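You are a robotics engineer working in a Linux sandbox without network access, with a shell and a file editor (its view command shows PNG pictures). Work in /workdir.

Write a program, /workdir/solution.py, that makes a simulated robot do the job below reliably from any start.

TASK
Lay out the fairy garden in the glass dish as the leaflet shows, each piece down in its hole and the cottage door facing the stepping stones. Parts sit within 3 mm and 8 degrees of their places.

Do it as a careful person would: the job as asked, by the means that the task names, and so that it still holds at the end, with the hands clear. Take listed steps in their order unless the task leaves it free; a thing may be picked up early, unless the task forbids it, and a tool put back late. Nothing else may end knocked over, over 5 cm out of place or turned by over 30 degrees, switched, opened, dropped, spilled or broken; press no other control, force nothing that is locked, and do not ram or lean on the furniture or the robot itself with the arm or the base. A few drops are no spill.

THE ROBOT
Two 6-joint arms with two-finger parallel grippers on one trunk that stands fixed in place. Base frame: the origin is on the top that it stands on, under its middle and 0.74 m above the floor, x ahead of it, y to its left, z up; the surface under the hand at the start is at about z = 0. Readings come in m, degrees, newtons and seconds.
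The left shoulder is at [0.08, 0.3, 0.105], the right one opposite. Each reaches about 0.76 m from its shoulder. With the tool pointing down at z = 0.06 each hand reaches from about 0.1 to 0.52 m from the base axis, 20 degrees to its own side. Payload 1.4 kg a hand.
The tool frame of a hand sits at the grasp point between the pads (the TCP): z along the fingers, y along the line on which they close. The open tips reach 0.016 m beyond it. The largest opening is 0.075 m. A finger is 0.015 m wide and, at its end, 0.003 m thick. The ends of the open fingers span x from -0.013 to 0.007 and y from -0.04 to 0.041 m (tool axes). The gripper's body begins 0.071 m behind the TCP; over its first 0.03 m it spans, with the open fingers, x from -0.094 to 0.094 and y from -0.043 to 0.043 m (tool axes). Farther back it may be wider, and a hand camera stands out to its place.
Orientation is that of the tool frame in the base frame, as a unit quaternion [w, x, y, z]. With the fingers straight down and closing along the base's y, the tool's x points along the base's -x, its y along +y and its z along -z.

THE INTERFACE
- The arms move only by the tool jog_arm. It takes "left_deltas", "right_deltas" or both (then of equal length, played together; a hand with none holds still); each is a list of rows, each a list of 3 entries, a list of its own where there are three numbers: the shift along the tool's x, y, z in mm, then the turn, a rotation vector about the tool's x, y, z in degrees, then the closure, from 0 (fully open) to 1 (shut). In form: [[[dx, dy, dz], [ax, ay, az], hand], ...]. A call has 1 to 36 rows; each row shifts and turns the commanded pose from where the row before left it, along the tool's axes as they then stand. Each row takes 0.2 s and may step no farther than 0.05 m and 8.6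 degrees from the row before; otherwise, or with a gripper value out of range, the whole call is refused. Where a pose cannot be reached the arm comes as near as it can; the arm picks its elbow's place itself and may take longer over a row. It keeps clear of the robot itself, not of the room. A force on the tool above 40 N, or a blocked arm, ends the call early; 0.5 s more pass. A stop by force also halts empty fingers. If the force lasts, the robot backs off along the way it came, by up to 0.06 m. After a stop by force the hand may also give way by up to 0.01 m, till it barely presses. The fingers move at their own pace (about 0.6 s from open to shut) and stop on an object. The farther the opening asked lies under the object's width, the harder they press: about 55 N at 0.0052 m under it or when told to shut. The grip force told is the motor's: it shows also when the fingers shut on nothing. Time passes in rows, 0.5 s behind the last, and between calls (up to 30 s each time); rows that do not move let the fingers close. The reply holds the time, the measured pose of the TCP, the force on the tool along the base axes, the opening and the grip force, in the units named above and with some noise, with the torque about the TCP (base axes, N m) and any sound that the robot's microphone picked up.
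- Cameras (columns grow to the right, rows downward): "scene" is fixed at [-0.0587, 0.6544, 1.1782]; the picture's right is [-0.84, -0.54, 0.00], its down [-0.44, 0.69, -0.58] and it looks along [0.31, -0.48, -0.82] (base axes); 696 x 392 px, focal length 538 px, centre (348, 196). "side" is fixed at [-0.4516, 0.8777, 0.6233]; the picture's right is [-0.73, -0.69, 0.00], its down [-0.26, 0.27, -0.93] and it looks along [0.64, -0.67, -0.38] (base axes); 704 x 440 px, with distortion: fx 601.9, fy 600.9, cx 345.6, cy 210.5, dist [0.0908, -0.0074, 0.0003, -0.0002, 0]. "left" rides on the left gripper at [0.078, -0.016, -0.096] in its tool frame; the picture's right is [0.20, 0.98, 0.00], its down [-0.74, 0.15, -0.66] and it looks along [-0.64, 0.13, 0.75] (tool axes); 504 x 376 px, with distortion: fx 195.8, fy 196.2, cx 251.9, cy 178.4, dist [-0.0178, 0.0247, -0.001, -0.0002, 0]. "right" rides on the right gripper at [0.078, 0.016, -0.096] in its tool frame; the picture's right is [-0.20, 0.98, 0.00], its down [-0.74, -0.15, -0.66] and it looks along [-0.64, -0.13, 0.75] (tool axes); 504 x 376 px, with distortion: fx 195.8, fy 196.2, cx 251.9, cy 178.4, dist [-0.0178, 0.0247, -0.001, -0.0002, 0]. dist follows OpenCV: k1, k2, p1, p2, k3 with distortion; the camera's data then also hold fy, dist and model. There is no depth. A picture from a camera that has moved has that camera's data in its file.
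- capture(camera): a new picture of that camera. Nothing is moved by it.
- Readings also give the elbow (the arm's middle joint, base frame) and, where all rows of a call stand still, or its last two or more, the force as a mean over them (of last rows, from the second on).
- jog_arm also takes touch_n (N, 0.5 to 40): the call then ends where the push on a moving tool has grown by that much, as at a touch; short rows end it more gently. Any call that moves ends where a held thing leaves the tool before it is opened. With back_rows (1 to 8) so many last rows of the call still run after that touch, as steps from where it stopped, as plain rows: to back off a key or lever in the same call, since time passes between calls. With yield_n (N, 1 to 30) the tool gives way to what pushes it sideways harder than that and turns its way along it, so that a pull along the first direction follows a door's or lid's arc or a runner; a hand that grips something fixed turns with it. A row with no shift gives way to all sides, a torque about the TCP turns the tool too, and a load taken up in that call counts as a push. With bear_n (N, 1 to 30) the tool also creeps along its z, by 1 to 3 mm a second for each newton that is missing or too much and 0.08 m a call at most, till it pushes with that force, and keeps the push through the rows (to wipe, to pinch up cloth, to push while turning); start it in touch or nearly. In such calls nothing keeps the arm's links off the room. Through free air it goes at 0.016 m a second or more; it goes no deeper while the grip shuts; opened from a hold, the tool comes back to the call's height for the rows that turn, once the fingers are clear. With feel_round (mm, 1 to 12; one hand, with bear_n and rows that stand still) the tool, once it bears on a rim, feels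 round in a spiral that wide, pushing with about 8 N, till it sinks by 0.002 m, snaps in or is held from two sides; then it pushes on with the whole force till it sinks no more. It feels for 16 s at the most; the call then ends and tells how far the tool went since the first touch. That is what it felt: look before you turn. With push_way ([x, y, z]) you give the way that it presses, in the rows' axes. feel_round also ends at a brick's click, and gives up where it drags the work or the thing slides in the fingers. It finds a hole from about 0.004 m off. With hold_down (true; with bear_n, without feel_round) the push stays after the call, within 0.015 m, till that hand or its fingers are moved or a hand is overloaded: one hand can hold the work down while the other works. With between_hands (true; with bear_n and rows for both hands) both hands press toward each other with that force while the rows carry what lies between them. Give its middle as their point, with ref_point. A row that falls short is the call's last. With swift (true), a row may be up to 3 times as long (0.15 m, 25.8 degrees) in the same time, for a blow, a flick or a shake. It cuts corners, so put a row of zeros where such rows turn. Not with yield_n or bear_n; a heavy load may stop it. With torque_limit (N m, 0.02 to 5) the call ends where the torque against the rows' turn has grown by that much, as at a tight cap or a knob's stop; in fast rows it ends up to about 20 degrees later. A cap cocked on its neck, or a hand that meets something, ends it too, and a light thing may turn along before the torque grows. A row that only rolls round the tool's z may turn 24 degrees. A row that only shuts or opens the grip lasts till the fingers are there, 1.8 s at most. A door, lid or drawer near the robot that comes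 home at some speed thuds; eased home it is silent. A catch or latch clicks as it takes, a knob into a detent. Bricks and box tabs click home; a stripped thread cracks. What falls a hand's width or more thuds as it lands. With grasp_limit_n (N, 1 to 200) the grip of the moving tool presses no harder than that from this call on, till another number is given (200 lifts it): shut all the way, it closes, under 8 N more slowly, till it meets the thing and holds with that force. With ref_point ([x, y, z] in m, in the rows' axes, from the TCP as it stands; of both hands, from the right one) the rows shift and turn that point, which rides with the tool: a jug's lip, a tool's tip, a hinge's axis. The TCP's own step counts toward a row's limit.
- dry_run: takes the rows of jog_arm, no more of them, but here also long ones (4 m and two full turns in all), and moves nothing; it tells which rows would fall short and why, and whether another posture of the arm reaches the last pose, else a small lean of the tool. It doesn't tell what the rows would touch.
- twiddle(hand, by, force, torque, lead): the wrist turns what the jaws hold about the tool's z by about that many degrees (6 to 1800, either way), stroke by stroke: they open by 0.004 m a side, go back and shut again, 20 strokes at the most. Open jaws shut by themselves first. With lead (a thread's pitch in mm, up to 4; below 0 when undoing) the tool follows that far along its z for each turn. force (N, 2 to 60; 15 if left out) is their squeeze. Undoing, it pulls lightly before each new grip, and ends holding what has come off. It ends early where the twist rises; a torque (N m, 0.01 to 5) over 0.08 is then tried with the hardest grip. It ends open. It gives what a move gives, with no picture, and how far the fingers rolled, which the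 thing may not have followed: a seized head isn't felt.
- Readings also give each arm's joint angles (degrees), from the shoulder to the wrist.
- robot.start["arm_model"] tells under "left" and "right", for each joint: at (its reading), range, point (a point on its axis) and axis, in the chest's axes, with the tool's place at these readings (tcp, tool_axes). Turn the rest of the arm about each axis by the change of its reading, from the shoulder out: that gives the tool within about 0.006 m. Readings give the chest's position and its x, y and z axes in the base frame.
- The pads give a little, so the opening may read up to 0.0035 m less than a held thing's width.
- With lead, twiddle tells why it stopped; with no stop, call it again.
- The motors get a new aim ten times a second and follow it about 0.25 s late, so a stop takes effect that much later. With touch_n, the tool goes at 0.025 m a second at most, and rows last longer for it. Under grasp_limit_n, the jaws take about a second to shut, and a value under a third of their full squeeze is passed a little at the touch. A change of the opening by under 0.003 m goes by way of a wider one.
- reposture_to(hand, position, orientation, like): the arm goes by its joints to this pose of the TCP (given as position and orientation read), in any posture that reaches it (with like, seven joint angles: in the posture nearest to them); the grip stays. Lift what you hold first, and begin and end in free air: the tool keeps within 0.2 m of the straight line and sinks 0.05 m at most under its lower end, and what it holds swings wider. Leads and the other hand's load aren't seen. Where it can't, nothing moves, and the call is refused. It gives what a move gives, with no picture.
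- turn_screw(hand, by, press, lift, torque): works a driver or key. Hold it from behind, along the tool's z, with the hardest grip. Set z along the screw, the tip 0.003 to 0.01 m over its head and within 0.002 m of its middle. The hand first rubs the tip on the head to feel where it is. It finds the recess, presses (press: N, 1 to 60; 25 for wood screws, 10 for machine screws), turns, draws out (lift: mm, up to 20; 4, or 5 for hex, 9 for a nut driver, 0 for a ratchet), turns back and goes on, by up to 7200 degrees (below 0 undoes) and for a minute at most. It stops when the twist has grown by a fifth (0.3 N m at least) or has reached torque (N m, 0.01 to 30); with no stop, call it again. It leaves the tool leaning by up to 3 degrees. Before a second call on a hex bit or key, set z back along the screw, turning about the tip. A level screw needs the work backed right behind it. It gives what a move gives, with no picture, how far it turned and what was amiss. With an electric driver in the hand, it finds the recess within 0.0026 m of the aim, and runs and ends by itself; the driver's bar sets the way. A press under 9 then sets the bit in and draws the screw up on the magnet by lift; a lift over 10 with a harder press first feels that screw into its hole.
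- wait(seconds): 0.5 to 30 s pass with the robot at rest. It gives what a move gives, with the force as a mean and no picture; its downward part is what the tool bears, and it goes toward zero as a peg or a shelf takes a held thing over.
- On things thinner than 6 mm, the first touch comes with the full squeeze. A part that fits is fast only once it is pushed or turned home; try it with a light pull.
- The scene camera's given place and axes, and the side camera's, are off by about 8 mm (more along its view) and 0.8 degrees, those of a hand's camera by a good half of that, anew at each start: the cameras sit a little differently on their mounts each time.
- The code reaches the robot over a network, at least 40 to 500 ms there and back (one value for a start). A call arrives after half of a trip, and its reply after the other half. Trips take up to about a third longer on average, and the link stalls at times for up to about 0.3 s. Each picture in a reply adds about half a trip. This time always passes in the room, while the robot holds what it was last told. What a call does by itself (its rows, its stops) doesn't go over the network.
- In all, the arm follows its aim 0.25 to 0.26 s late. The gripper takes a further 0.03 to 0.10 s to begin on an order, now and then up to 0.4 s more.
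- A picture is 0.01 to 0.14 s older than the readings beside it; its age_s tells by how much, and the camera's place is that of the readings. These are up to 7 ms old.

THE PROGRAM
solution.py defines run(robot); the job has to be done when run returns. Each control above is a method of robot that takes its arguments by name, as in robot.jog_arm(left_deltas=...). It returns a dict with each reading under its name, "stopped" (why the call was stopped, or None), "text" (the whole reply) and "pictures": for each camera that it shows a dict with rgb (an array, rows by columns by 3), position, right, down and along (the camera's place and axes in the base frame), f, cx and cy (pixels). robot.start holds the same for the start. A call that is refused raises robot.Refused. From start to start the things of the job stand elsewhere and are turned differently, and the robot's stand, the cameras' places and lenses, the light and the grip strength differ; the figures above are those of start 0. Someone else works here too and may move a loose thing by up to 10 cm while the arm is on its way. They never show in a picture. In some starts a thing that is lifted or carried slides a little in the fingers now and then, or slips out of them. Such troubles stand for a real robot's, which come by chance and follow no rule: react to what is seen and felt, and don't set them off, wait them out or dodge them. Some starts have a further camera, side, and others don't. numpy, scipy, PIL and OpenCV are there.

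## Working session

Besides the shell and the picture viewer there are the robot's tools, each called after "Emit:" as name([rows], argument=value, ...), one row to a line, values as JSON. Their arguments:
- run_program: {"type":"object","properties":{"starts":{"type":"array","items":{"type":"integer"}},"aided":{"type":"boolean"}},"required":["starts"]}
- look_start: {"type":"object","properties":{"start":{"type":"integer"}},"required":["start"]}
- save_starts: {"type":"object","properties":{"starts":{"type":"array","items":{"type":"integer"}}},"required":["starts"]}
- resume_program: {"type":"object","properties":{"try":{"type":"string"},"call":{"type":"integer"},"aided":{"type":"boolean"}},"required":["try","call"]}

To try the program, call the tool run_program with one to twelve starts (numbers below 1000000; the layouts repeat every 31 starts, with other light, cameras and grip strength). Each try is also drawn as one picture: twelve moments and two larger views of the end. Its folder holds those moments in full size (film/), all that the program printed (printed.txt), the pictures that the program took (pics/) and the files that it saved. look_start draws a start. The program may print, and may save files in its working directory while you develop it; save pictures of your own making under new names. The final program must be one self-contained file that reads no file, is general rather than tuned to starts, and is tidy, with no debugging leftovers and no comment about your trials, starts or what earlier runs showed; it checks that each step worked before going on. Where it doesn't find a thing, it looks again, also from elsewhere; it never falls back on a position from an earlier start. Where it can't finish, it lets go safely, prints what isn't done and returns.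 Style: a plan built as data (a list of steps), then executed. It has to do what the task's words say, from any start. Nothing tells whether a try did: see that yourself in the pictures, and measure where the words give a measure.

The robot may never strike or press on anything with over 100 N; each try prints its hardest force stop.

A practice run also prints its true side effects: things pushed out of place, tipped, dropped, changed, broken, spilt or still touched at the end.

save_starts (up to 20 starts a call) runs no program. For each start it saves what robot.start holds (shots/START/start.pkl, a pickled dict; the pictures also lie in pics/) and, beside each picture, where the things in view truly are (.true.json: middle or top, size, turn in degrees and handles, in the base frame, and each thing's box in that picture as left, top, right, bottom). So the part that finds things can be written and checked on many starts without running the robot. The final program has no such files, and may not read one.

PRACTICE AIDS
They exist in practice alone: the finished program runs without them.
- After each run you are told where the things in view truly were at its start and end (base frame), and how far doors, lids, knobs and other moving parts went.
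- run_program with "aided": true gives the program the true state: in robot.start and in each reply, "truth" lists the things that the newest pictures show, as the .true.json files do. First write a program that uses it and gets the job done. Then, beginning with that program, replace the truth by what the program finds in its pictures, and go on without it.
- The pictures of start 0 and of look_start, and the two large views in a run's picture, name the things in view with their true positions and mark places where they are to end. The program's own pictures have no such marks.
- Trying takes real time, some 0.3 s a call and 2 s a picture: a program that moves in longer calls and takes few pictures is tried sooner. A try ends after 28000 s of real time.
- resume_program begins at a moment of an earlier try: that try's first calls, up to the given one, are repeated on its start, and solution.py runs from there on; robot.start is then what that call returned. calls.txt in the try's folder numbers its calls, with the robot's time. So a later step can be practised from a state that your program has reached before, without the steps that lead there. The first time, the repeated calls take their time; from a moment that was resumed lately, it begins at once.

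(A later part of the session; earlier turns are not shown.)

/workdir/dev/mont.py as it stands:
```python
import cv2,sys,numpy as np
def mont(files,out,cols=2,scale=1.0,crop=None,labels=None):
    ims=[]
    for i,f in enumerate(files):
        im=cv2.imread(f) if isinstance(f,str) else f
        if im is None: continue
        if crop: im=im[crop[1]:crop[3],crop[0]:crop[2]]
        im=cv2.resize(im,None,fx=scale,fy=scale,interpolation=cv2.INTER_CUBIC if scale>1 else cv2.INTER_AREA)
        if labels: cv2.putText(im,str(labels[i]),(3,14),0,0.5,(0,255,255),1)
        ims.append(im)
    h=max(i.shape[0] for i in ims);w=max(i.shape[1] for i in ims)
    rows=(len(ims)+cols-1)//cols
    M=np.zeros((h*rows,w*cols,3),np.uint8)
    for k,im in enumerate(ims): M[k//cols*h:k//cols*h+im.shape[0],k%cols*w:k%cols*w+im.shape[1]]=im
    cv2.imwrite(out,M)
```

View /workdir/tmp/a.png

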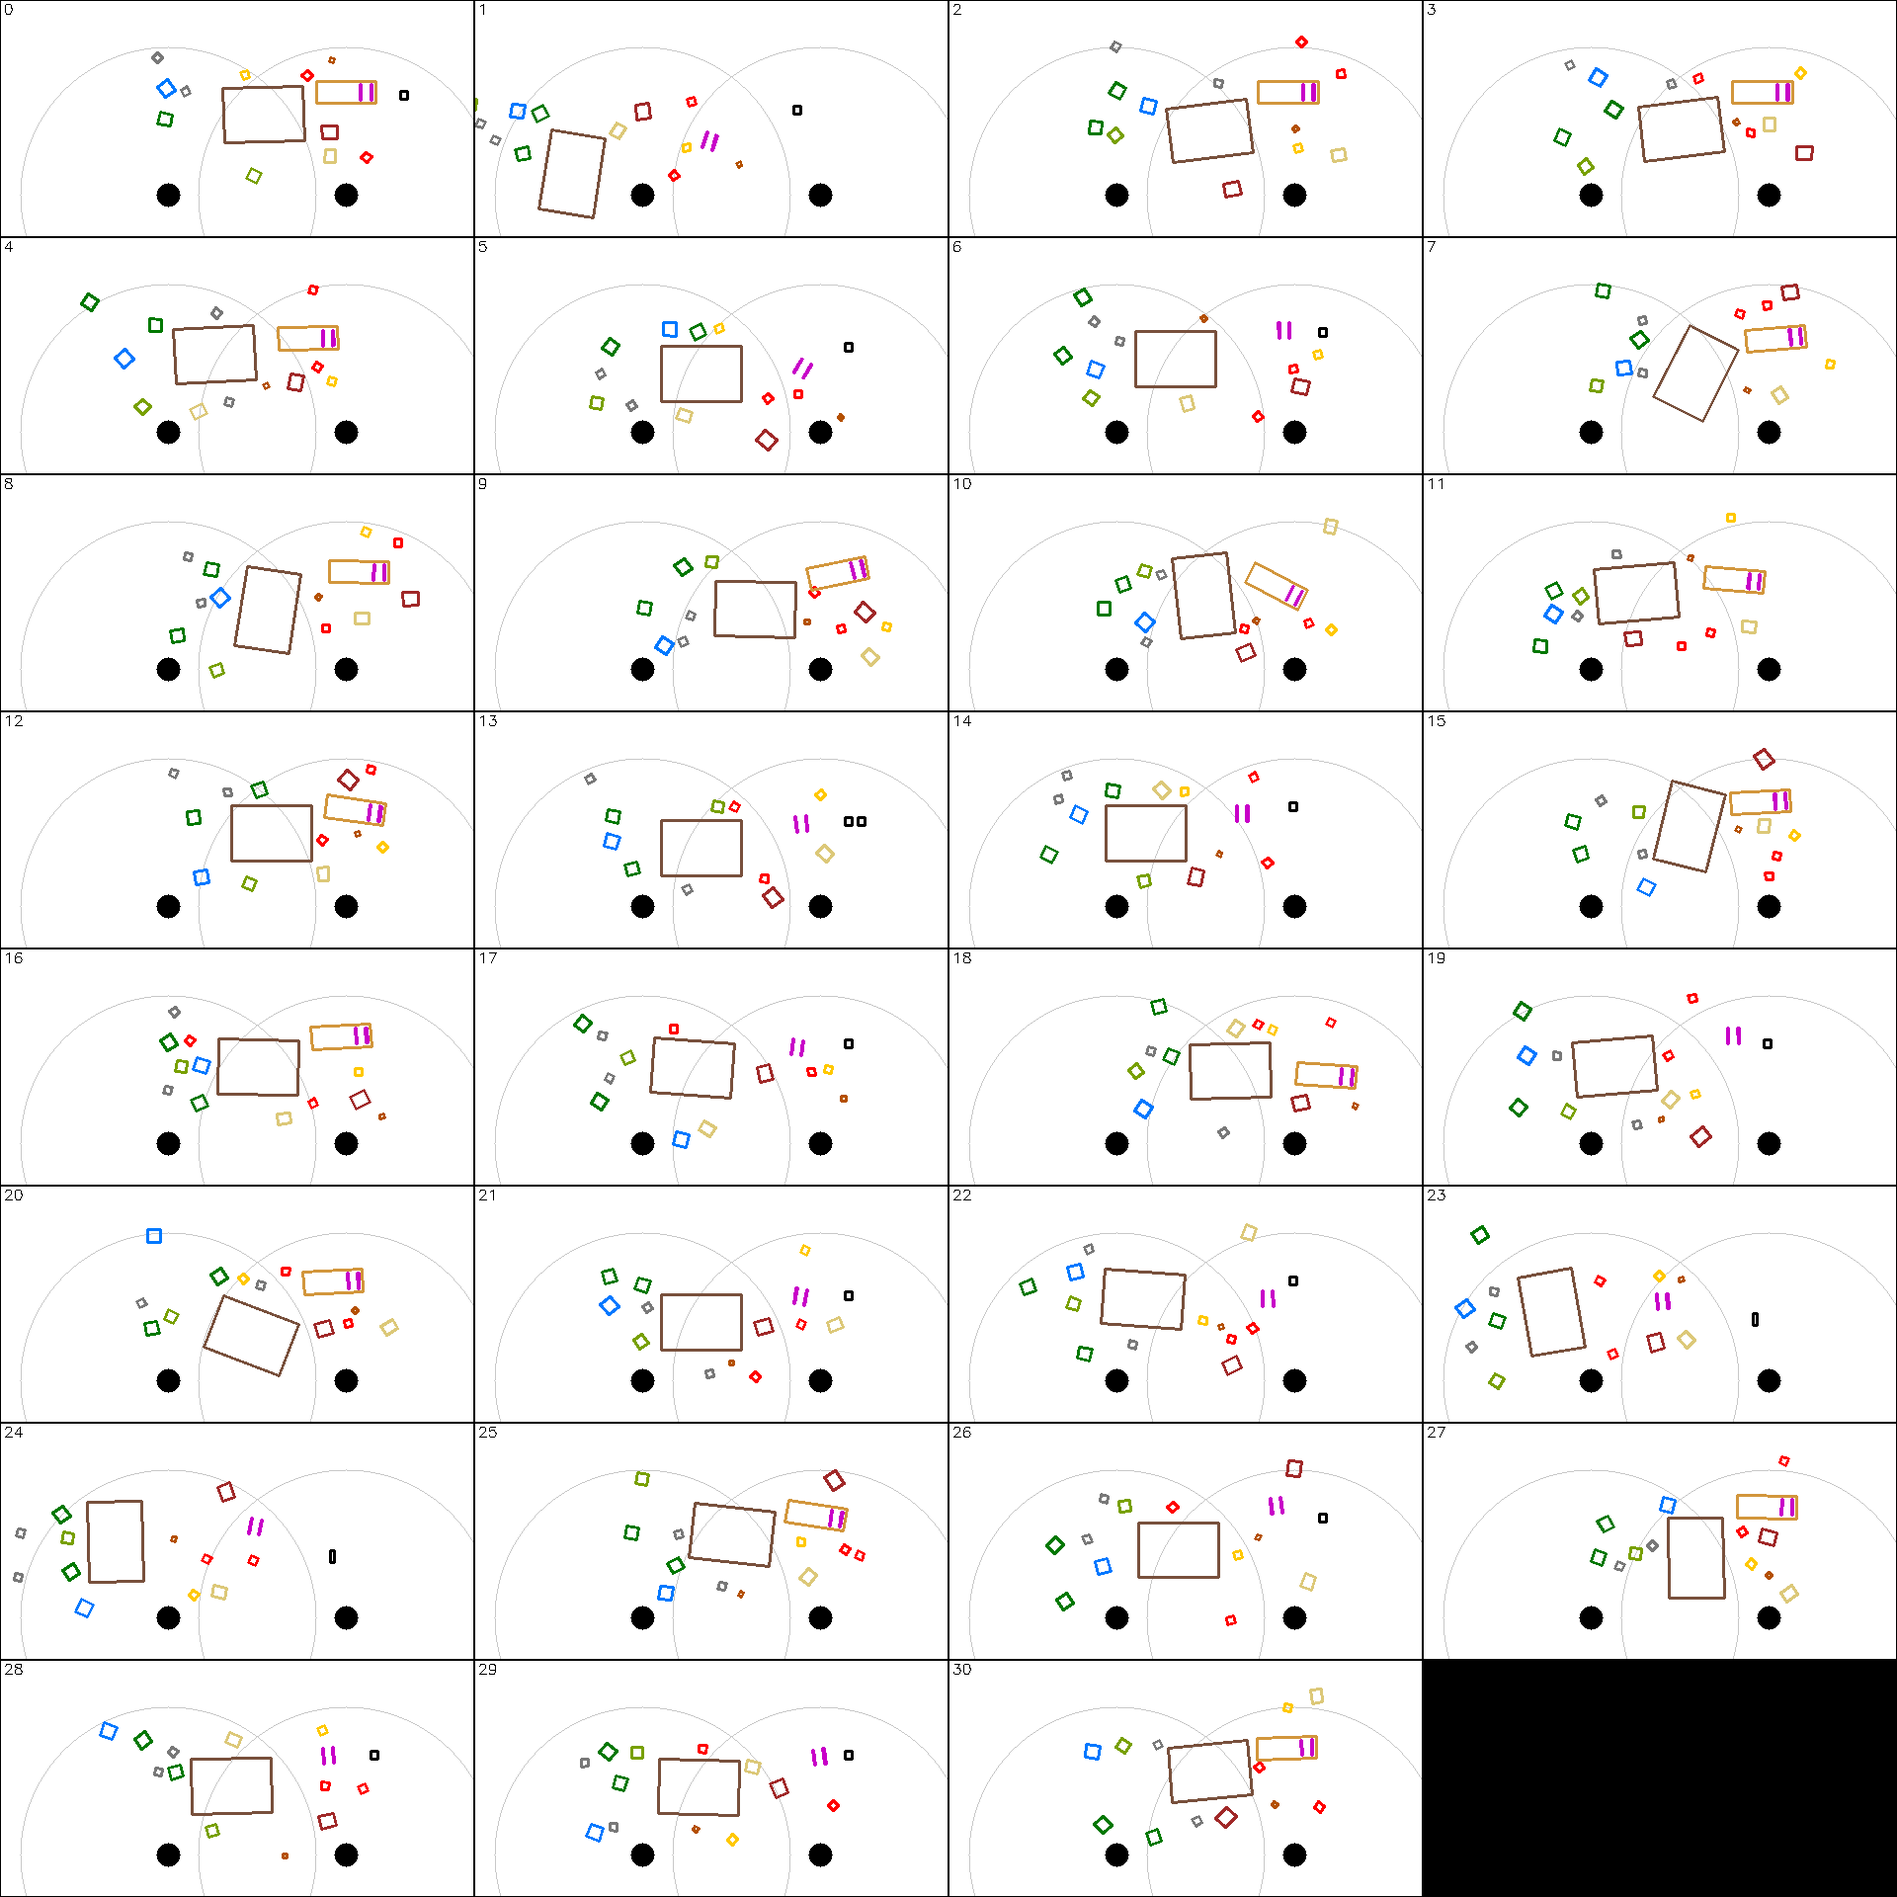

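```bash
cd /workdir; cat > solution.py <<'E'
import numpy as np, time, os, sys
from scipy.spatial.transform import Rotation as Rot
def R_of(q): return Rot.from_quat([q[1],q[2],q[3],q[0]]).as_matrix()
def q_of(R):
    q=Rot.from_matrix(R).as_quat(); return [q[3],q[0],q[1],q[2]]
DOWN=np.diag([-1.,1,-1])
def run(robot):
    print(os.getcwd(), os.listdir('.'), os.cpu_count(), sys.version)
    print([k for k in robot.start], robot.start.get('truth'))
    def show(r,h='left'):
        print(r['time'],r['stopped'],r[h+'_position'],r[h+'_orientation'],r[h+'_joint angles'],r[h+'_contact_force'],list(r.get('pictures',{})))
    r=robot.jog_arm(left_deltas=[[[0,0,0],[0,0,0],0]]); print(r['text']); show(r)
    for i in range(3):
        r=robot.jog_arm(left_deltas=[[[0,0,0],[0,0,0],0]]); show(r)
    for d in ([0,0,-20],[0,0,20],[0,20,0],[0,-20,0],[20,0,0],[-20,0,0]):
        r=robot.jog_arm(left_deltas=[[d,[0,0,0],0]]); print(d); show(r)
    for i in range(8):
        r=robot.jog_arm(left_deltas=[[[0,1,0],[0,0,0],0]]); show(r)
    for i in range(8):
        r=robot.jog_arm(left_deltas=[[[1,0,0],[0,0,0],0]]); show(r)
    for i in range(8):
        r=robot.jog_arm(left_deltas=[[[0,0,-1],[0,0,0],0]]); show(r)
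    r=robot.dry_run(left_deltas=[[[0,0,-20],[0,0,0],0]]*8); print(r)
    # look at the leaflet
    R=Rot.from_euler('z',-35,degrees=True).as_matrix()@Rot.from_euler('y',-50,degrees=True).as_matrix()@DOWN
    r=robot.reposture_to(hand='left',position=[0.42,0.15,0.22],orientation=q_of(R)); print(r['text']); show(r)
    r=robot.capture(camera='left'); print(r['text'], list(r))
    for y,z,p in ((0.12,0.16,-20),(0.0,0.16,-20),(-0.05,0.12,-10)):
        R=Rot.from_euler('y',p,degrees=True).as_matrix()@DOWN
        try:
            r=robot.reposture_to(hand='left',position=[0.43,y,z],orientation=q_of(R)); show(r)
            r=robot.capture(camera='left')
        except robot.Refused as e: print('refused',e)
    r=robot.reposture_to(hand='left',position=[0.36,0.0,0.14],orientation=q_of(DOWN)); show(r)
    r=robot.capture(camera='left'); print(r.get('truth'))
E
```

```text
(no output)
```

Emit:
run_program(starts=[0], aided=true)

```text
start 0: the program crashed; ended at 33 s after 42 calls; force stops 0; side effects: none; picture: runs/003_start0/film.png
truly, at the start (base frame, m): planting dish middle [0.33, -0.023, 0.028], turned -88.0 degrees; stepping stone middle [0.407, 0.24, 0.008], turned 30.0 degrees; stepping stone middle [0.522, 0.336, 0.008], turned 137.0 degrees; toy pond middle [0.418, 0.305, 0.008], turned -144.0 degrees; moss plug middle [0.123, 0.01, 0.018], turned -117.0 degrees; toy cottage middle [0.19, -0.247, 0.021], turned 176.0 degrees; button fern middle [0.314, 0.309, 0.041], turned 78.0 degrees; red toadstool middle [0.186, -0.37, 0.023], turned -41.0 degrees; red toadstool middle [0.463, -0.17, 0.023], turned 135.0 degrees; yellow toadstool middle [0.463, 0.039, 0.023], turned -160.0 degrees; picket fence middle [0.404, -0.351,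 0.03], turned 0.0 degrees; picket fence middle [0.404, -0.386, 0.03], turned 0.0 degrees; cottage roof middle [0.27, -0.246, 0.021], turned 93.0 degrees; chimney pot middle [0.513, -0.253, 0.01], turned -15.0 degrees; ornament holder middle [0.405, -0.301, 0.01], turned -90.0 degrees; glass tube middle [0.395, -0.497, 0.066], turned -90.0 degrees
truly, at the end (base frame, m): planting dish middle [0.33, -0.023, 0.028], turned -88.0 degrees; stepping stone middle [0.407, 0.24, 0.008], turned 30.0 degrees; stepping stone middle [0.522, 0.336, 0.008], turned 137.0 degrees; toy pond middle [0.418, 0.305, 0.008], turned -144.0 degrees; moss plug middle [0.123, 0.01, 0.018], turned -117.0 degrees; toy cottage middle [0.19, -0.247, 0.021], turned 176.0 degrees; button fern middle [0.314, 0.309, 0.041], turned 78.0 degrees; button fern middle [0.204, 0.201, 0.041], turned -16.0 degrees; red toadstool middle [0.186, -0.37, 0.023], turned -41.0 degrees; red toadstool middle [0.463, -0.17, 0.023], turned 135.0 degrees; yellow toadstool middle [0.463, 0.039, 0.023], turned -160.0 degrees; picket fence middle [0.404, -0.351, 0.03], turned 0.0 degrees; picket fence middle [0.404, -0.386, 0.03], turned 0.0 degrees; cottage roof middle [0.27, -0.246, 0.021], turned 93.0 degrees; chimney pot middle [0.513, -0.253, 0.01], turned -15.0 degrees; ornament holder middle [0.405, -0.301, 0.01], turned -90.0 degrees
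1, 0.048]}, {'name': 'picket fence', 'centre': [0.404, -0.386, 0.03], 'size': [0.052, 0.004, 0.037], 'yaw': 0.0, 'tilt': 0, 'foot_top_z': [0.011, 0.048]}, {'name': 'cottage roof', 'centre': [0.27, -0.246, 0.021], 'size': [0.052, 0.044, 0.042], 'yaw': 93.0, 'tilt': 0, 'foot_top_z': [0.0, 0.042]}, {'name': 'chimney pot', 'centre': [0.513, -0.253, 0.01], 'size': [0.014, 0.014, 0.02], 'yaw': -15.0, 'tilt': 0, 'foot_top_z': [0.0, 0.02]}, {'name': 'ornament holder', 'centre': [0.405, -0.301, 0.01], 'size': [0.2, 0.075, 0.02], 'yaw': -90.0, 'tilt': 0, 'foot_top_z': [0.0, 0.02]}, {'name': 'glass tube', 'centre': [0.395, -0.497, 0.066], 'size': [0.024, 0.024, 0.115], 'yaw': -90.0, 'tilt': 0, 'foot_top_z': [0.008, 0.123]}], 'pictures': {}}
time: 30.5
left_position: [0.422, 0.1501, 0.2216]
left_orientation: [0.405, 0.269, 0.864, -0.128]
left_contact_force: [0.8, -0.5, 2.5]
left_moment: [-0.02, -0.03, 0.03]
left_gripper_width: 0.075
left_gripper_force: 0.0
left_joint angles: [18.3, -6.5, 0.0, 100.5, 36.8, 77.5, -10.4]
left_elbow: [0.0509, 0.303, 0.3671]
right_position: [0.3989, -0.2948, 0.12]
right_orientation: [-0.01, 0.002, 1.0, 0.005]
right_contact_force: [-0.1, -0.5, -0.5]
right_moment: [0.0, -0.03, 0.03]
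right_gripper_width: 0.075
right_gripper_force: 0.0
right_joint angles: [0.5, 26.0, 0.0, 73.8, 81.2, 89.4, 0.7]
right_elbow: [0.1961, -0.2991, 0.3421]
chest position: [-0.0001, 0.0001, 0.1049]
chest axes: [[1.0, 0.0, 0.0], [0.0, 1.0, 0.0], [0.0, 0.0, 1.0]]
30.5 None [0.422, 0.1501, 0.2216] [0.405, 0.269, 0.864, -0.128] [18.3, -6.5, 0.0, 100.5, 36.8, 77.5, -10.4] [0.8, -0.5, 2.5] []
taken ['stopped', 'text', 'taken', 'truth', 'pictures']
32.0 None [0.4284, 0.1219, 0.1608] [0.174, 0.003, 0.985, -0.003] [26.6, 23.6, 0.0, 67.5, 70.7, 98.4, 24.9] [-3.5, 2.6, -2.9] []
refused it found no way there; nothing moved
refused it found no way there; nothing moved
Traceback (most recent call last):
  File "solution.py", line 34, in run
    r=robot.reposture_to(hand='left',position=[0.36,0.0,0.14],orientation=q_of(DOWN)); show(r)
Refused: it found no way there; nothing moved
```

```bash
cd /workdir; ls -R runs/003_start0 | head -50; cut -c1-400 runs/003_start0/printed.txt | head -70; tail -12 runs/003_start0/calls.txt | cut -c1-200
```

```text
runs/003_start0:
calls.txt
film
film.png
pics
printed.txt
solution.py

runs/003_start0/film:
00_0s.png
01_5s.png
02_5s.png
03_10s.png
04_15s.png
05_15s.png
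06_21s.png
07_21s.png
08_26s.png
09_32s.png
10_32s.png
11_33s.png

runs/003_start0/pics:
000_left.json
000_left.png
000_right.json
000_right.png
000_scene.json
000_scene.png
000_side.json
000_side.png
042_left.json
042_left.png
045_left.json
045_left.png
/workdir/runs/003_start0 ['.link', 'solution.py', 'printed.txt', 'pics'] 2 3.13.15 (main, Aug  5 2026, 12:25:43) [GCC 15.3.0]
['stopped', 'text', 'time', 'left_position', 'left_orientation', 'left_contact_force', 'left_moment', 'left_gripper_width', 'left_gripper_force', 'left_joint angles', 'left_elbow', 'right_position', 'right_orientation', 'right_contact_force', 'right_moment', 'right_gripper_width', 'right_gripper_force', 'right_joint angles', 'right_elbow', 'chest position', 'chest axes', 'truth', 'pictures', 'arm_
time: 0.8
left_position: [0.3935, 0.2955, 0.1184]
left_orientation: [-0.013, -0.003, 1.0, -0.003]
left_contact_force: [-0.4, 0.8, 0.0]
left_mean force: [-0.1, 0.14, 0.09]
left_moment: [-0.04, 0.01, -0.01]
left_gripper_width: 0.075
left_gripper_force: 0.1
left_joint angles: [0.5, 25.0, 0.0, 75.7, 80.8, 89.7, 0.8]
left_elbow: [0.192, 0.2991, 0.344]
right_position: [0.3988, -0.2947, 0.1199]
right_orientation: [-0.01, 0.002, 1.0, 0.005]
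right_contact_force: [-0.1, -0.2, -0.3]
right_mean force: [0.03, 0.11, -0.05]
right_moment: [0.01, -0.02, -0.02]
right_gripper_width: 0.075
right_gripper_force: 0.2
right_joint angles: [0.5, 26.0, 0.0, 73.8, 81.2, 89.4, 0.7]
right_elbow: [0.1961, -0.2991, 0.3421]
left joints allow a turn about the tool's z of: [120.0, -120.0]
chest position: [-0.0001, 0.0001, 0.1049]
chest axes: [[1.0, 0.0, 0.0], [0.0, 1.0, 0.0], [0.0, 0.0, 1.0]]
0.8 None [0.3935, 0.2955, 0.1184] [-0.013, -0.003, 1.0, -0.003] [0.5, 25.0, 0.0, 75.7, 80.8, 89.7, 0.8] [-0.4, 0.8, 0.0] []
1.7 None [0.3935, 0.2955, 0.1184] [-0.013, -0.003, 1.0, -0.003] [0.5, 25.0, 0.0, 75.7, 80.8, 89.7, 0.8] [0.3, -0.6, 0.6] []
2.5 None [0.3935, 0.2955, 0.1184] [-0.013, -0.003, 1.0, -0.003] [0.5, 25.0, 0.0, 75.7, 80.8, 89.7, 0.8] [-0.1, 0.3, 0.0] []
3.4 None [0.3934, 0.2955, 0.1184] [-0.013, -0.003, 1.0, -0.003] [0.5, 25.0, 0.0, 75.7, 80.8, 89.7, 0.8] [0.6, 0.4, -0.3] []
[0, 0, -20]
4.3 None [0.393, 0.2952, 0.1377] [-0.011, -0.003, 1.0, -0.003] [0.6, 25.2, 0.0, 71.1, 85.0, 89.7, 0.8] [-3.4, -0.5, -2.7] []
[0, 0, 20]
5.1 None [0.3933, 0.2953, 0.1205] [-0.012, -0.003, 1.0, -0.003] [0.6, 25.0, 0.0, 75.3, 81.2, 89.7, 0.8] [2.3, 0.8, 1.4] []
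[0, 20, 0]
6.0 None [0.3925, 0.3136, 0.1197] [-0.014, -0.005, 1.0, -0.003] [-2.2, 25.0, 0.0, 75.5, 81.2, 89.7, -1.6] [3.2, -0.4, 1.2] []
[0, -20, 0]
6.8 None [0.3924, 0.2972, 0.1195] [-0.015, -0.001, 1.0, -0.003] [0.2, 25.0, 0.0, 75.5, 81.2, 89.7, 0.4] [-1.2, 0.7, 0.5] []
[20, 0, 0]
7.7 None [0.374, 0.2971, 0.1168] [-0.021, -0.001, 1.0, -0.003] [0.3, 21.3, 0.0, 81.6, 79.5, 89.7, 0.4] [5.4, 0.1, 2.4] []
[-20, 0, 0]
8.6 None [0.391, 0.2969, 0.1215] [-0.008, -0.001, 1.0, -0.003] [0.3, 23.9, 0.0, 76.4, 80.5, 89.7, 0.4] [-4.7, 0.8, -2.3] []
9.4 None [0.392, 0.297, 0.1209] [-0.009, -0.001, 1.0, -0.003] [0.3, 24.2, 0.0, 76.2, 80.5, 89.7, 0.4] [-3.7, 0.4, -1.1] []
10.3 None [0.3922, 0.2975, 0.1209] [-0.009, -0.002, 1.0, -0.003] [0.2, 24.2, 0.0, 76.2, 80.5, 89.7, 0.4] [-3.2, -0.6, -1.9] []
11.2 None [0.3923, 0.2984, 0.1208] [-0.009, -0.002, 1.0, -0.003] [0.1, 24.2, 0.0, 76.2, 80.5, 89.7, 0.4] [-2.0, -0.4, -0.5] []
12.0 None [0.3923, 0.2984, 0.1208] [-0.008, -0.002, 1.0, -0.003] [0.1, 24.2, 0.0, 76.2, 80.5, 89.7, 0.4] [-2.9, -0.7, 0.0] []
12.9 None [0.3924, 0.2988, 0.1203] [-0.01, -0.004, 1.0, -0.003] [0.0, 24.4, 0.0, 76.2, 80.5, 89.7, 0.4] [-3.3, -0.7, -2.1] []
13.7 None [0.3922, 0.2997, 0.1202] [-0.009, -0.005, 1.0, -0.003] [-0.2, 24.4, 0.0, 76.2, 80.5, 89.7, 0.3] [-2.3, -0.4, -0.1] []
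14.6 None [0.3923, 0.3011, 0.1204] [-0.01, -0.005, 1.0, -0.003] [-0.4, 24.4, 0.0, 76.1, 80.6, 89.7, 0.2] [-2.6, -0.9, -1.9] []
15.5 None [0.3926, 0.302, 0.1203] [-0.009, -0.005, 1.0, -0.003] [-0.5, 24.4, 0.0, 76.1, 80.5, 89.7, 0.1] [-2.9, 0.3, -0.6] []
16.3 None [0.3925, 0.302, 0.1204] [-0.01, -0.005, 1.0, -0.003] [-0.5, 24.4, 0.0, 76.1, 80.5, 89.7, 0.1] [-3.3, -0.5, -0.8] []
17.2 None [0.3925, 0.3021, 0.1203] [-0.009, -0.005, 1.0, -0.003] [-0.5, 24.4, 0.0, 76.2, 80.5, 89.7, 0.1] [-0.9, 0.7, 0.3] []
18.0 None [0.3924, 0.302, 0.1203] [-0.009, -0.005, 1.0, -0.003] [-0.5, 24.3, 0.0, 76.2, 80.5, 89.7, 0.1] [0.7, -0.9, 0.9] []
18.9 None [0.3916, 0.3025, 0.1194] [-0.01, -0.005, 1.0, -0.003] [-0.6, 24.3, 0.0, 76.5, 80.4, 89.7, 0.0] [2.0, -0.6, 1.3] []
19.8 None [0.3894, 0.3025, 0.1176] [-0.015, -0.005, 1.0, -0.003] [-0.6, 24.3, 0.0, 77.0, 80.4, 89.7, 0.0] [2.2, -0.4, -0.2] []
20.6 None [0.3884, 0.3024, 0.1169] [-0.017, -0.005, 1.0, -0.003] [-0.6, 24.2, 0.0, 77.3, 80.4, 89.7, 0.0] [2.2, -0.9, 1.5] []
21.5 None [0.3872, 0.3025, 0.116] [-0.019, -0.005, 1.0, -0.003] [-0.6, 24.2, 0.0, 77.6, 80.4, 89.7, 0.0] [3.2, -0.5, 1.4] []
22.3 None [0.3859, 0.3026, 0.1158] [-0.02, -0.005, 1.0, -0.003] [-0.6, 24.0, 0.0, 78.0, 80.4, 89.7, 0.0] [4.0, 0.4, 1.5] []
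23.2 None [0.3858, 0.3025, 0.1159] [-0.02, -0.005, 1.0, -0.003] [-0.6, 24.0, 0.0, 78.0, 80.4, 89.7, 0.0] [3.6, 0.4, -0.1] []
24.1 None [0.3858, 0.3026, 0.116] [-0.021, -0.005, 1.0, -0.003] [-0.6, 24.0, 0.0, 77.9, 80.4, 89.7, 0.0] [0.7, 0.6, -0.6] []
24.9 None [0.3857, 0.3027, 0.1161] [-0.021, -0.005, 1.0, -0.003] [-0.6, 24.0, 0.0, 77.9, 80.5, 89.7, 0.0] [0.1, -0.6, -0.3] []
25.8 None [0.3852, 0.3027, 0.1164] [-0.022, -0.005, 1.0, -0.003] [-0.6, 24.0, 0.0, 77.9, 80.6, 89.7, 0.0] [-0.2, -0.3, -1.2] []
26.6 None [0.3852, 0.3027, 0.1172] [-0.022, -0.005, 1.0, -0.003] [-0.6, 24.0, 0.0, 77.7, 80.8, 89.7, 0.0] [-0.8, -0.4, -0.9] []
27.5 None [0.3851, 0.3027, 0.1177] [-0.022, -0.005, 1.0, -0.003] [-0.6, 24.0, 0.0, 77.6, 80.9, 89.7, 0.0] [-0.1, -0.6, -1.8] []
28.3 None [0.3849, 0.3028, 0.1179] [-0.022, -0.005, 1.0, -0.003] [-0.6, 24.0, 0.0, 77.5, 81.0, 89.7, 0.0] [-0.8, 0.0, -1.2] []
29.2 None [0.3848, 0.3029, 0.1195] [-0.022, -0.005, 1.0, -0.003] [-0.6, 24.0, 0.0, 77.2, 81.3, 89.7, 0.0] [0.4, 0.2, -2.4] []
{'stopped': None, 'text': 'left hand would fall short: row 2, 3, 4, 5, 6, 7, 8 (row 2: joint 4 at its end (1 is at the shoulder); short by 0.015 m and 0.0 degrees; no clear posture reaches the last pose from here; it does with the tool turned by [0.0, -30.0, 0.0] degrees about the base axes)', 'left hand would fall short': 'row 2, 3, 4, 5, 6, 7, 8 (row 2: joint 4 at its end (1 is at the shoulder);
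time: 30.5
left_position: [0.422, 0.1501, 0.2216]
left_orientation: [0.405, 0.269, 0.864, -0.128]
left_contact_force: [0.8, -0.5, 2.5]
left_moment: [-0.02, -0.03, 0.03]
28 24.1 s jog_arm
29 24.9 s jog_arm
30 25.8 s jog_arm
31 26.6 s jog_arm
32 27.5 s jog_arm
33 28.3 s jog_arm
34 29.2 s jog_arm
35 29.3 s dry_run
36 30.5 s reposture_to
37 30.7 s capture
38 32.0 s reposture_to
39 32.2 s capture
```

```bash
cd /workdir; python3 -c "
import sys;sys.path.insert(0,'dev')
from mont import *
mont([cv2.imread('runs/003_start0/pics/%s_left.png'%k)[::-1,::-1].copy() for k in ('042','045')],'tmp/a.png',1,2.6)
"
```

```text
(no output)
```

View /workdir/tmp/a.png

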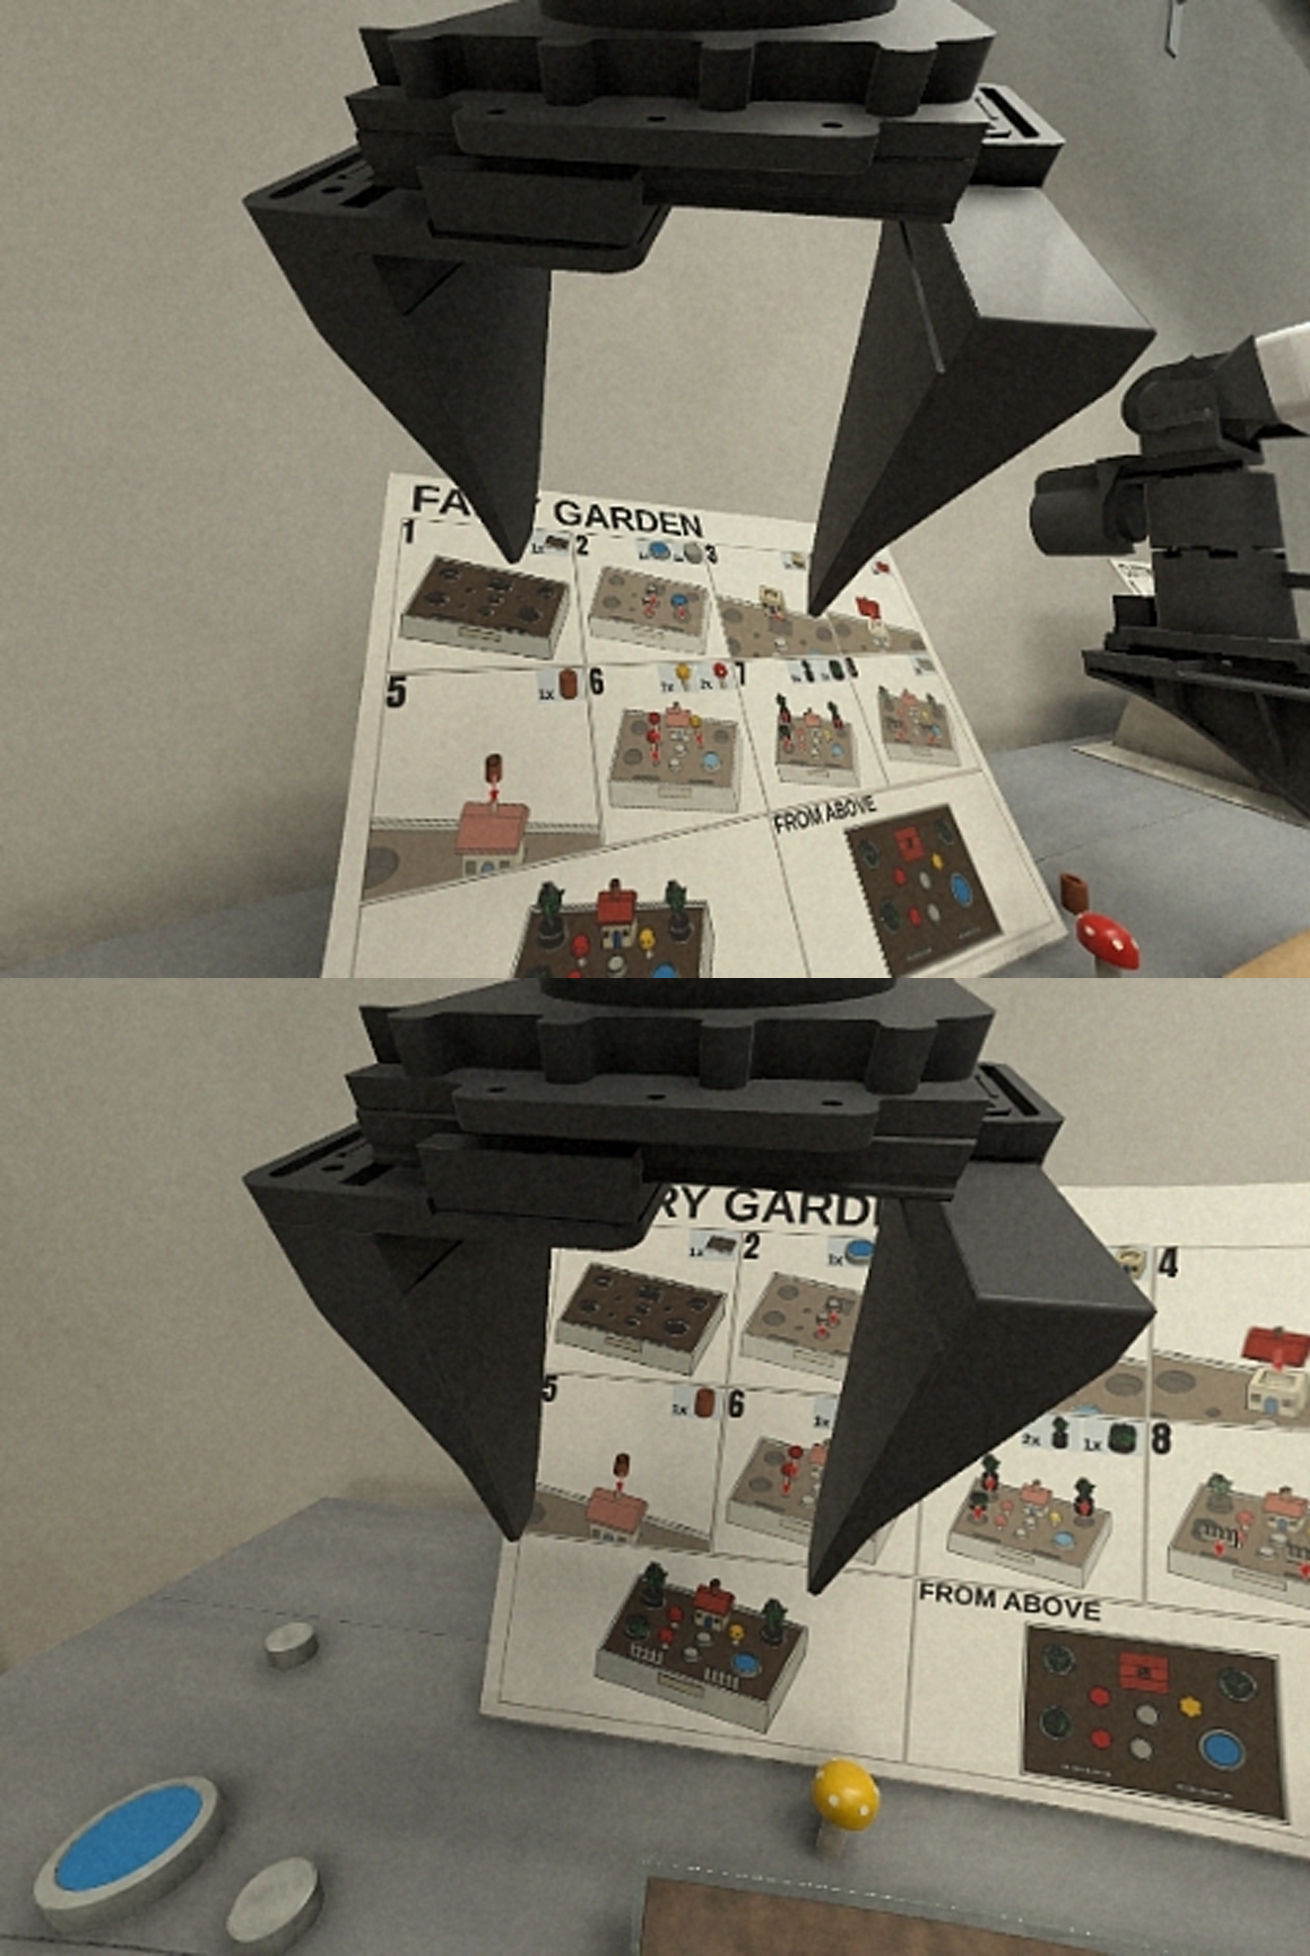

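```bash
cd /workdir; cat > dev/k0.py <<'E'
import pickle,numpy as np
from scipy.spatial.transform import Rotation as Rot
np.set_printoptions(precision=4,suppress=True,linewidth=160)
def T_axis(p,a,deg):
    T=np.eye(4);a=np.array(a,float)
    if np.linalg.norm(a)<.5: return T
    R=Rot.from_rotvec(a/np.linalg.norm(a)*np.radians(deg)).as_matrix();T[:3,:3]=R;T[:3,3]=p-R@p;return T
for h in('left','right'):
  acc=[]
  for s in range(40):
    d=pickle.load(open(f'shots/{s}/start.pkl','rb'));m=d['arm_model'][h]
    q=[0,0,0,90,0,90,0]
    T=np.eye(4);rows=[]
    for i in range(7):
        p=np.array(m['point'][i]);rows.append(np.r_[T[:3,:3]@p+T[:3,3],T[:3,:3]@m['axis'][i]])
        T=T@T_axis(p,m['axis'][i],q[i]-m['at'][i])
    rows.append(np.r_[T[:3,:3]@m['tcp']+T[:3,3],d['chest position']])
    for a in m['tool_axes']: rows.append(np.r_[0,0,0,T[:3,:3]@a])
    acc.append(rows)
  print(h);print(np.mean(acc,0));print(np.std(acc,0).max())
for s in range(0,40):
    d=pickle.load(open(f'shots/{s}/start.pkl','rb'))
    p=d['pictures']['left'];q=d['left_orientation'];R=Rot.from_quat(q[1:]+q[:1]).as_matrix()
    sc=d['pictures']['scene']
    if s%4==0: print(s,R.T@(p['position']-d['left_position']),R.T@p['along'],p['f'],p['cx'],p['cy'],p['dist'],p['rgb'].shape,sc['f'],sc['rgb'].shape,sc.get('dist'),list(d['pictures']))
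E
python3 dev/k0.py
```

```text
left
[[ 0.06    0.3    -0.0409  0.      0.     -1.    ]
 [ 0.08    0.3    -0.      0.      1.      0.    ]
 [ 0.08    0.3    -0.      0.      0.      0.    ]
 [ 0.08    0.3     0.264   0.      1.     -0.    ]
 [ 0.325   0.3     0.324   0.      1.     -0.    ]
 [ 0.399   0.3     0.3635 -0.     -0.      1.    ]
 [ 0.4343  0.3     0.324  -1.      0.     -0.    ]
 [ 0.5653  0.3     0.28    0.      0.      0.105 ]
 [ 0.      0.      0.      0.      0.     -1.    ]
 [ 0.      0.      0.     -0.      1.      0.    ]
 [ 0.      0.      0.      1.     -0.      0.    ]]
0.00011508149286483906
right
[[ 0.06   -0.3    -0.0409  0.      0.      1.    ]
 [ 0.08   -0.3    -0.      0.      1.      0.    ]
 [ 0.08   -0.3    -0.      0.      0.      0.    ]
 [ 0.08   -0.3     0.264   0.      1.     -0.    ]
 [ 0.325  -0.3     0.324   0.      1.     -0.    ]
 [ 0.399  -0.3     0.3635  0.     -0.     -1.    ]
 [ 0.4343 -0.3     0.324   1.     -0.      0.    ]
 [ 0.5653 -0.3     0.28    0.      0.      0.105 ]
 [ 0.      0.      0.      0.     -0.     -1.    ]
 [ 0.      0.      0.      0.      1.     -0.    ]
 [ 0.      0.      0.      1.     -0.      0.    ]]
0.00011508149286483906
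0 [ 0.0791 -0.0164 -0.0969] [-0.6436  0.1345  0.7534] 195.8 251.9 178.4 [-0.0178  0.0247 -0.001  -0.0002  0.    ] (376, 504, 3) 538.5 (392, 696, 3) None ['scene', 'right', 'left', 'side']
4 [ 0.0776 -0.0162 -0.0965] [-0.6431  0.1318  0.7542] 195.8 251.9 178.4 [-0.0178  0.0247 -0.001  -0.0002  0.    ] (376, 504, 3) 538.5 (392, 696, 3) None ['scene', 'right', 'left', 'side']
8 [ 0.079  -0.0158 -0.0966] [-0.6427  0.1334  0.7545] 195.8 251.9 178.4 [-0.0178  0.0247 -0.001  -0.0002  0.    ] (376, 504, 3) 377.7 (392, 696, 3) None ['scene', 'right', 'left', 'side']
12 [ 0.0783 -0.0158 -0.0967] [-0.6427  0.135   0.7542] 195.8 251.9 178.4 [-0.0178  0.0247 -0.001  -0.0002  0.    ] (376, 504, 3) 371.9 (392, 696, 3) None ['scene', 'right', 'left', 'side']
16 [ 0.0777 -0.016  -0.0971] [-0.6424  0.132   0.7549] 195.8 251.9 178.4 [-0.0178  0.0247 -0.001  -0.0002  0.    ] (376, 504, 3) 445.0 (392, 696, 3) None ['scene', 'right', 'left', 'side']
20 [ 0.0778 -0.0165 -0.0967] [-0.643   0.1339  0.754 ] 195.8 251.9 178.4 [-0.0178  0.0247 -0.001  -0.0002  0.    ] (376, 504, 3) 538.5 (392, 696, 3) None ['scene', 'right', 'left', 'side']
24 [ 0.0777 -0.0157 -0.0968] [-0.6427  0.1326  0.7546] 195.8 251.9 178.4 [-0.0178  0.0247 -0.001  -0.0002  0.    ] (376, 504, 3) 538.5 (392, 696, 3) None ['scene', 'right', 'left', 'side']
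28 [ 0.0782 -0.0151 -0.0969] [-0.6425  0.1315  0.7549] 195.8 251.9 178.4 [-0.0178  0.0247 -0.001  -0.0002  0.    ] (376, 504, 3) 489.5 (392, 696, 3) None ['scene', 'right', 'left', 'side']
32 [ 0.0787 -0.0165 -0.0965] [-0.6434  0.134   0.7536] 195.8 251.9 178.4 [-0.0178  0.0247 -0.001  -0.0002  0.    ] (376, 504, 3) 378.3 (392, 696, 3) None ['scene', 'right', 'left', 'side']
36 [ 0.0784 -0.0157 -0.0967] [-0.6417  0.1331  0.7553] 195.8 251.9 178.4 [-0.0178  0.0247 -0.001  -0.0002  0.    ] (376, 504, 3) 538.5 (392, 696, 3) None ['scene', 'right', 'left', 'side']
```

```bash
cd /workdir; python3 -c "
import sys;sys.path.insert(0,'dev')
from mont import *
S=[1,2,5,7,9,12,16,20,25,30,33,36]
mont(['shots/%d/pics/000_%s.png'%(s,'left' if s in(1,2,16,20,33) else 'right') for s in S],'tmp/a.png',3,1,labels=S)
"
cat > dev/kin.py <<'E'
import numpy as np
from scipy.spatial.transform import Rotation as Rot
np.set_printoptions(precision=4,suppress=True,linewidth=160)
# planar reach: max z of the TCP for radius r and outward tilt t with roll 0
for t in (0,5,10,15,20,25,30,40):
    out=[]
    for r in np.arange(.1,.66,.05):
        ok=[]
        for z in np.arange(0,.4,.005):
            th=np.radians(t)
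            zt=np.array([np.sin(th),-np.cos(th)]);xt=np.array([-np.cos(th),-np.sin(th)])
            w=np.array([r-.02,z-.105])-zt*.2403-xt*.044
            d=np.hypot(*w);L1=.264;L2=np.hypot(.245,.06)
            c=(d*d-L1*L1-L2*L2)/(2*L1*L2)
            if abs(c)>1: continue
            e=np.arccos(c);q2=np.arctan2(w[0],w[1])-np.arctan2(L2*np.sin(e),L1+L2*np.cos(e))
            q3=e+np.arctan2(.06,.245);q4=np.pi-th-q2-q3
            if abs(np.degrees(q4))<87: ok.append(z)
        out.append('%4.0f'%(max(ok)*1000) if ok else '   -')
    print('%2d'%t,*out)
print('  ',*['%4.0f'%(r*1000) for r in np.arange(.1,.66,.05)])
E
python3 dev/kin.py
```

```text
 0  140  165  170  170  160  140  105   45    -    -    -    -
 5  150  175  190  190  185  170  140   90    -    -    -    -
10  160  190  205  210  210  195  170  125   45    -    -    -
15  175  205  225  230  230  220  195  160   90    -    -    -
20  185  220  245  255  255  245  225  190  135   25    -    -
25  200  240  265  275  275  270  250  220  170   85    -    -
30  215  260  285  300  300  295  280  250  200  130   10    -
40  255  305  330  345  350  345  330  305  260  205  125    -
    100  150  200  250  300  350  400  450  500  550  600  650
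```

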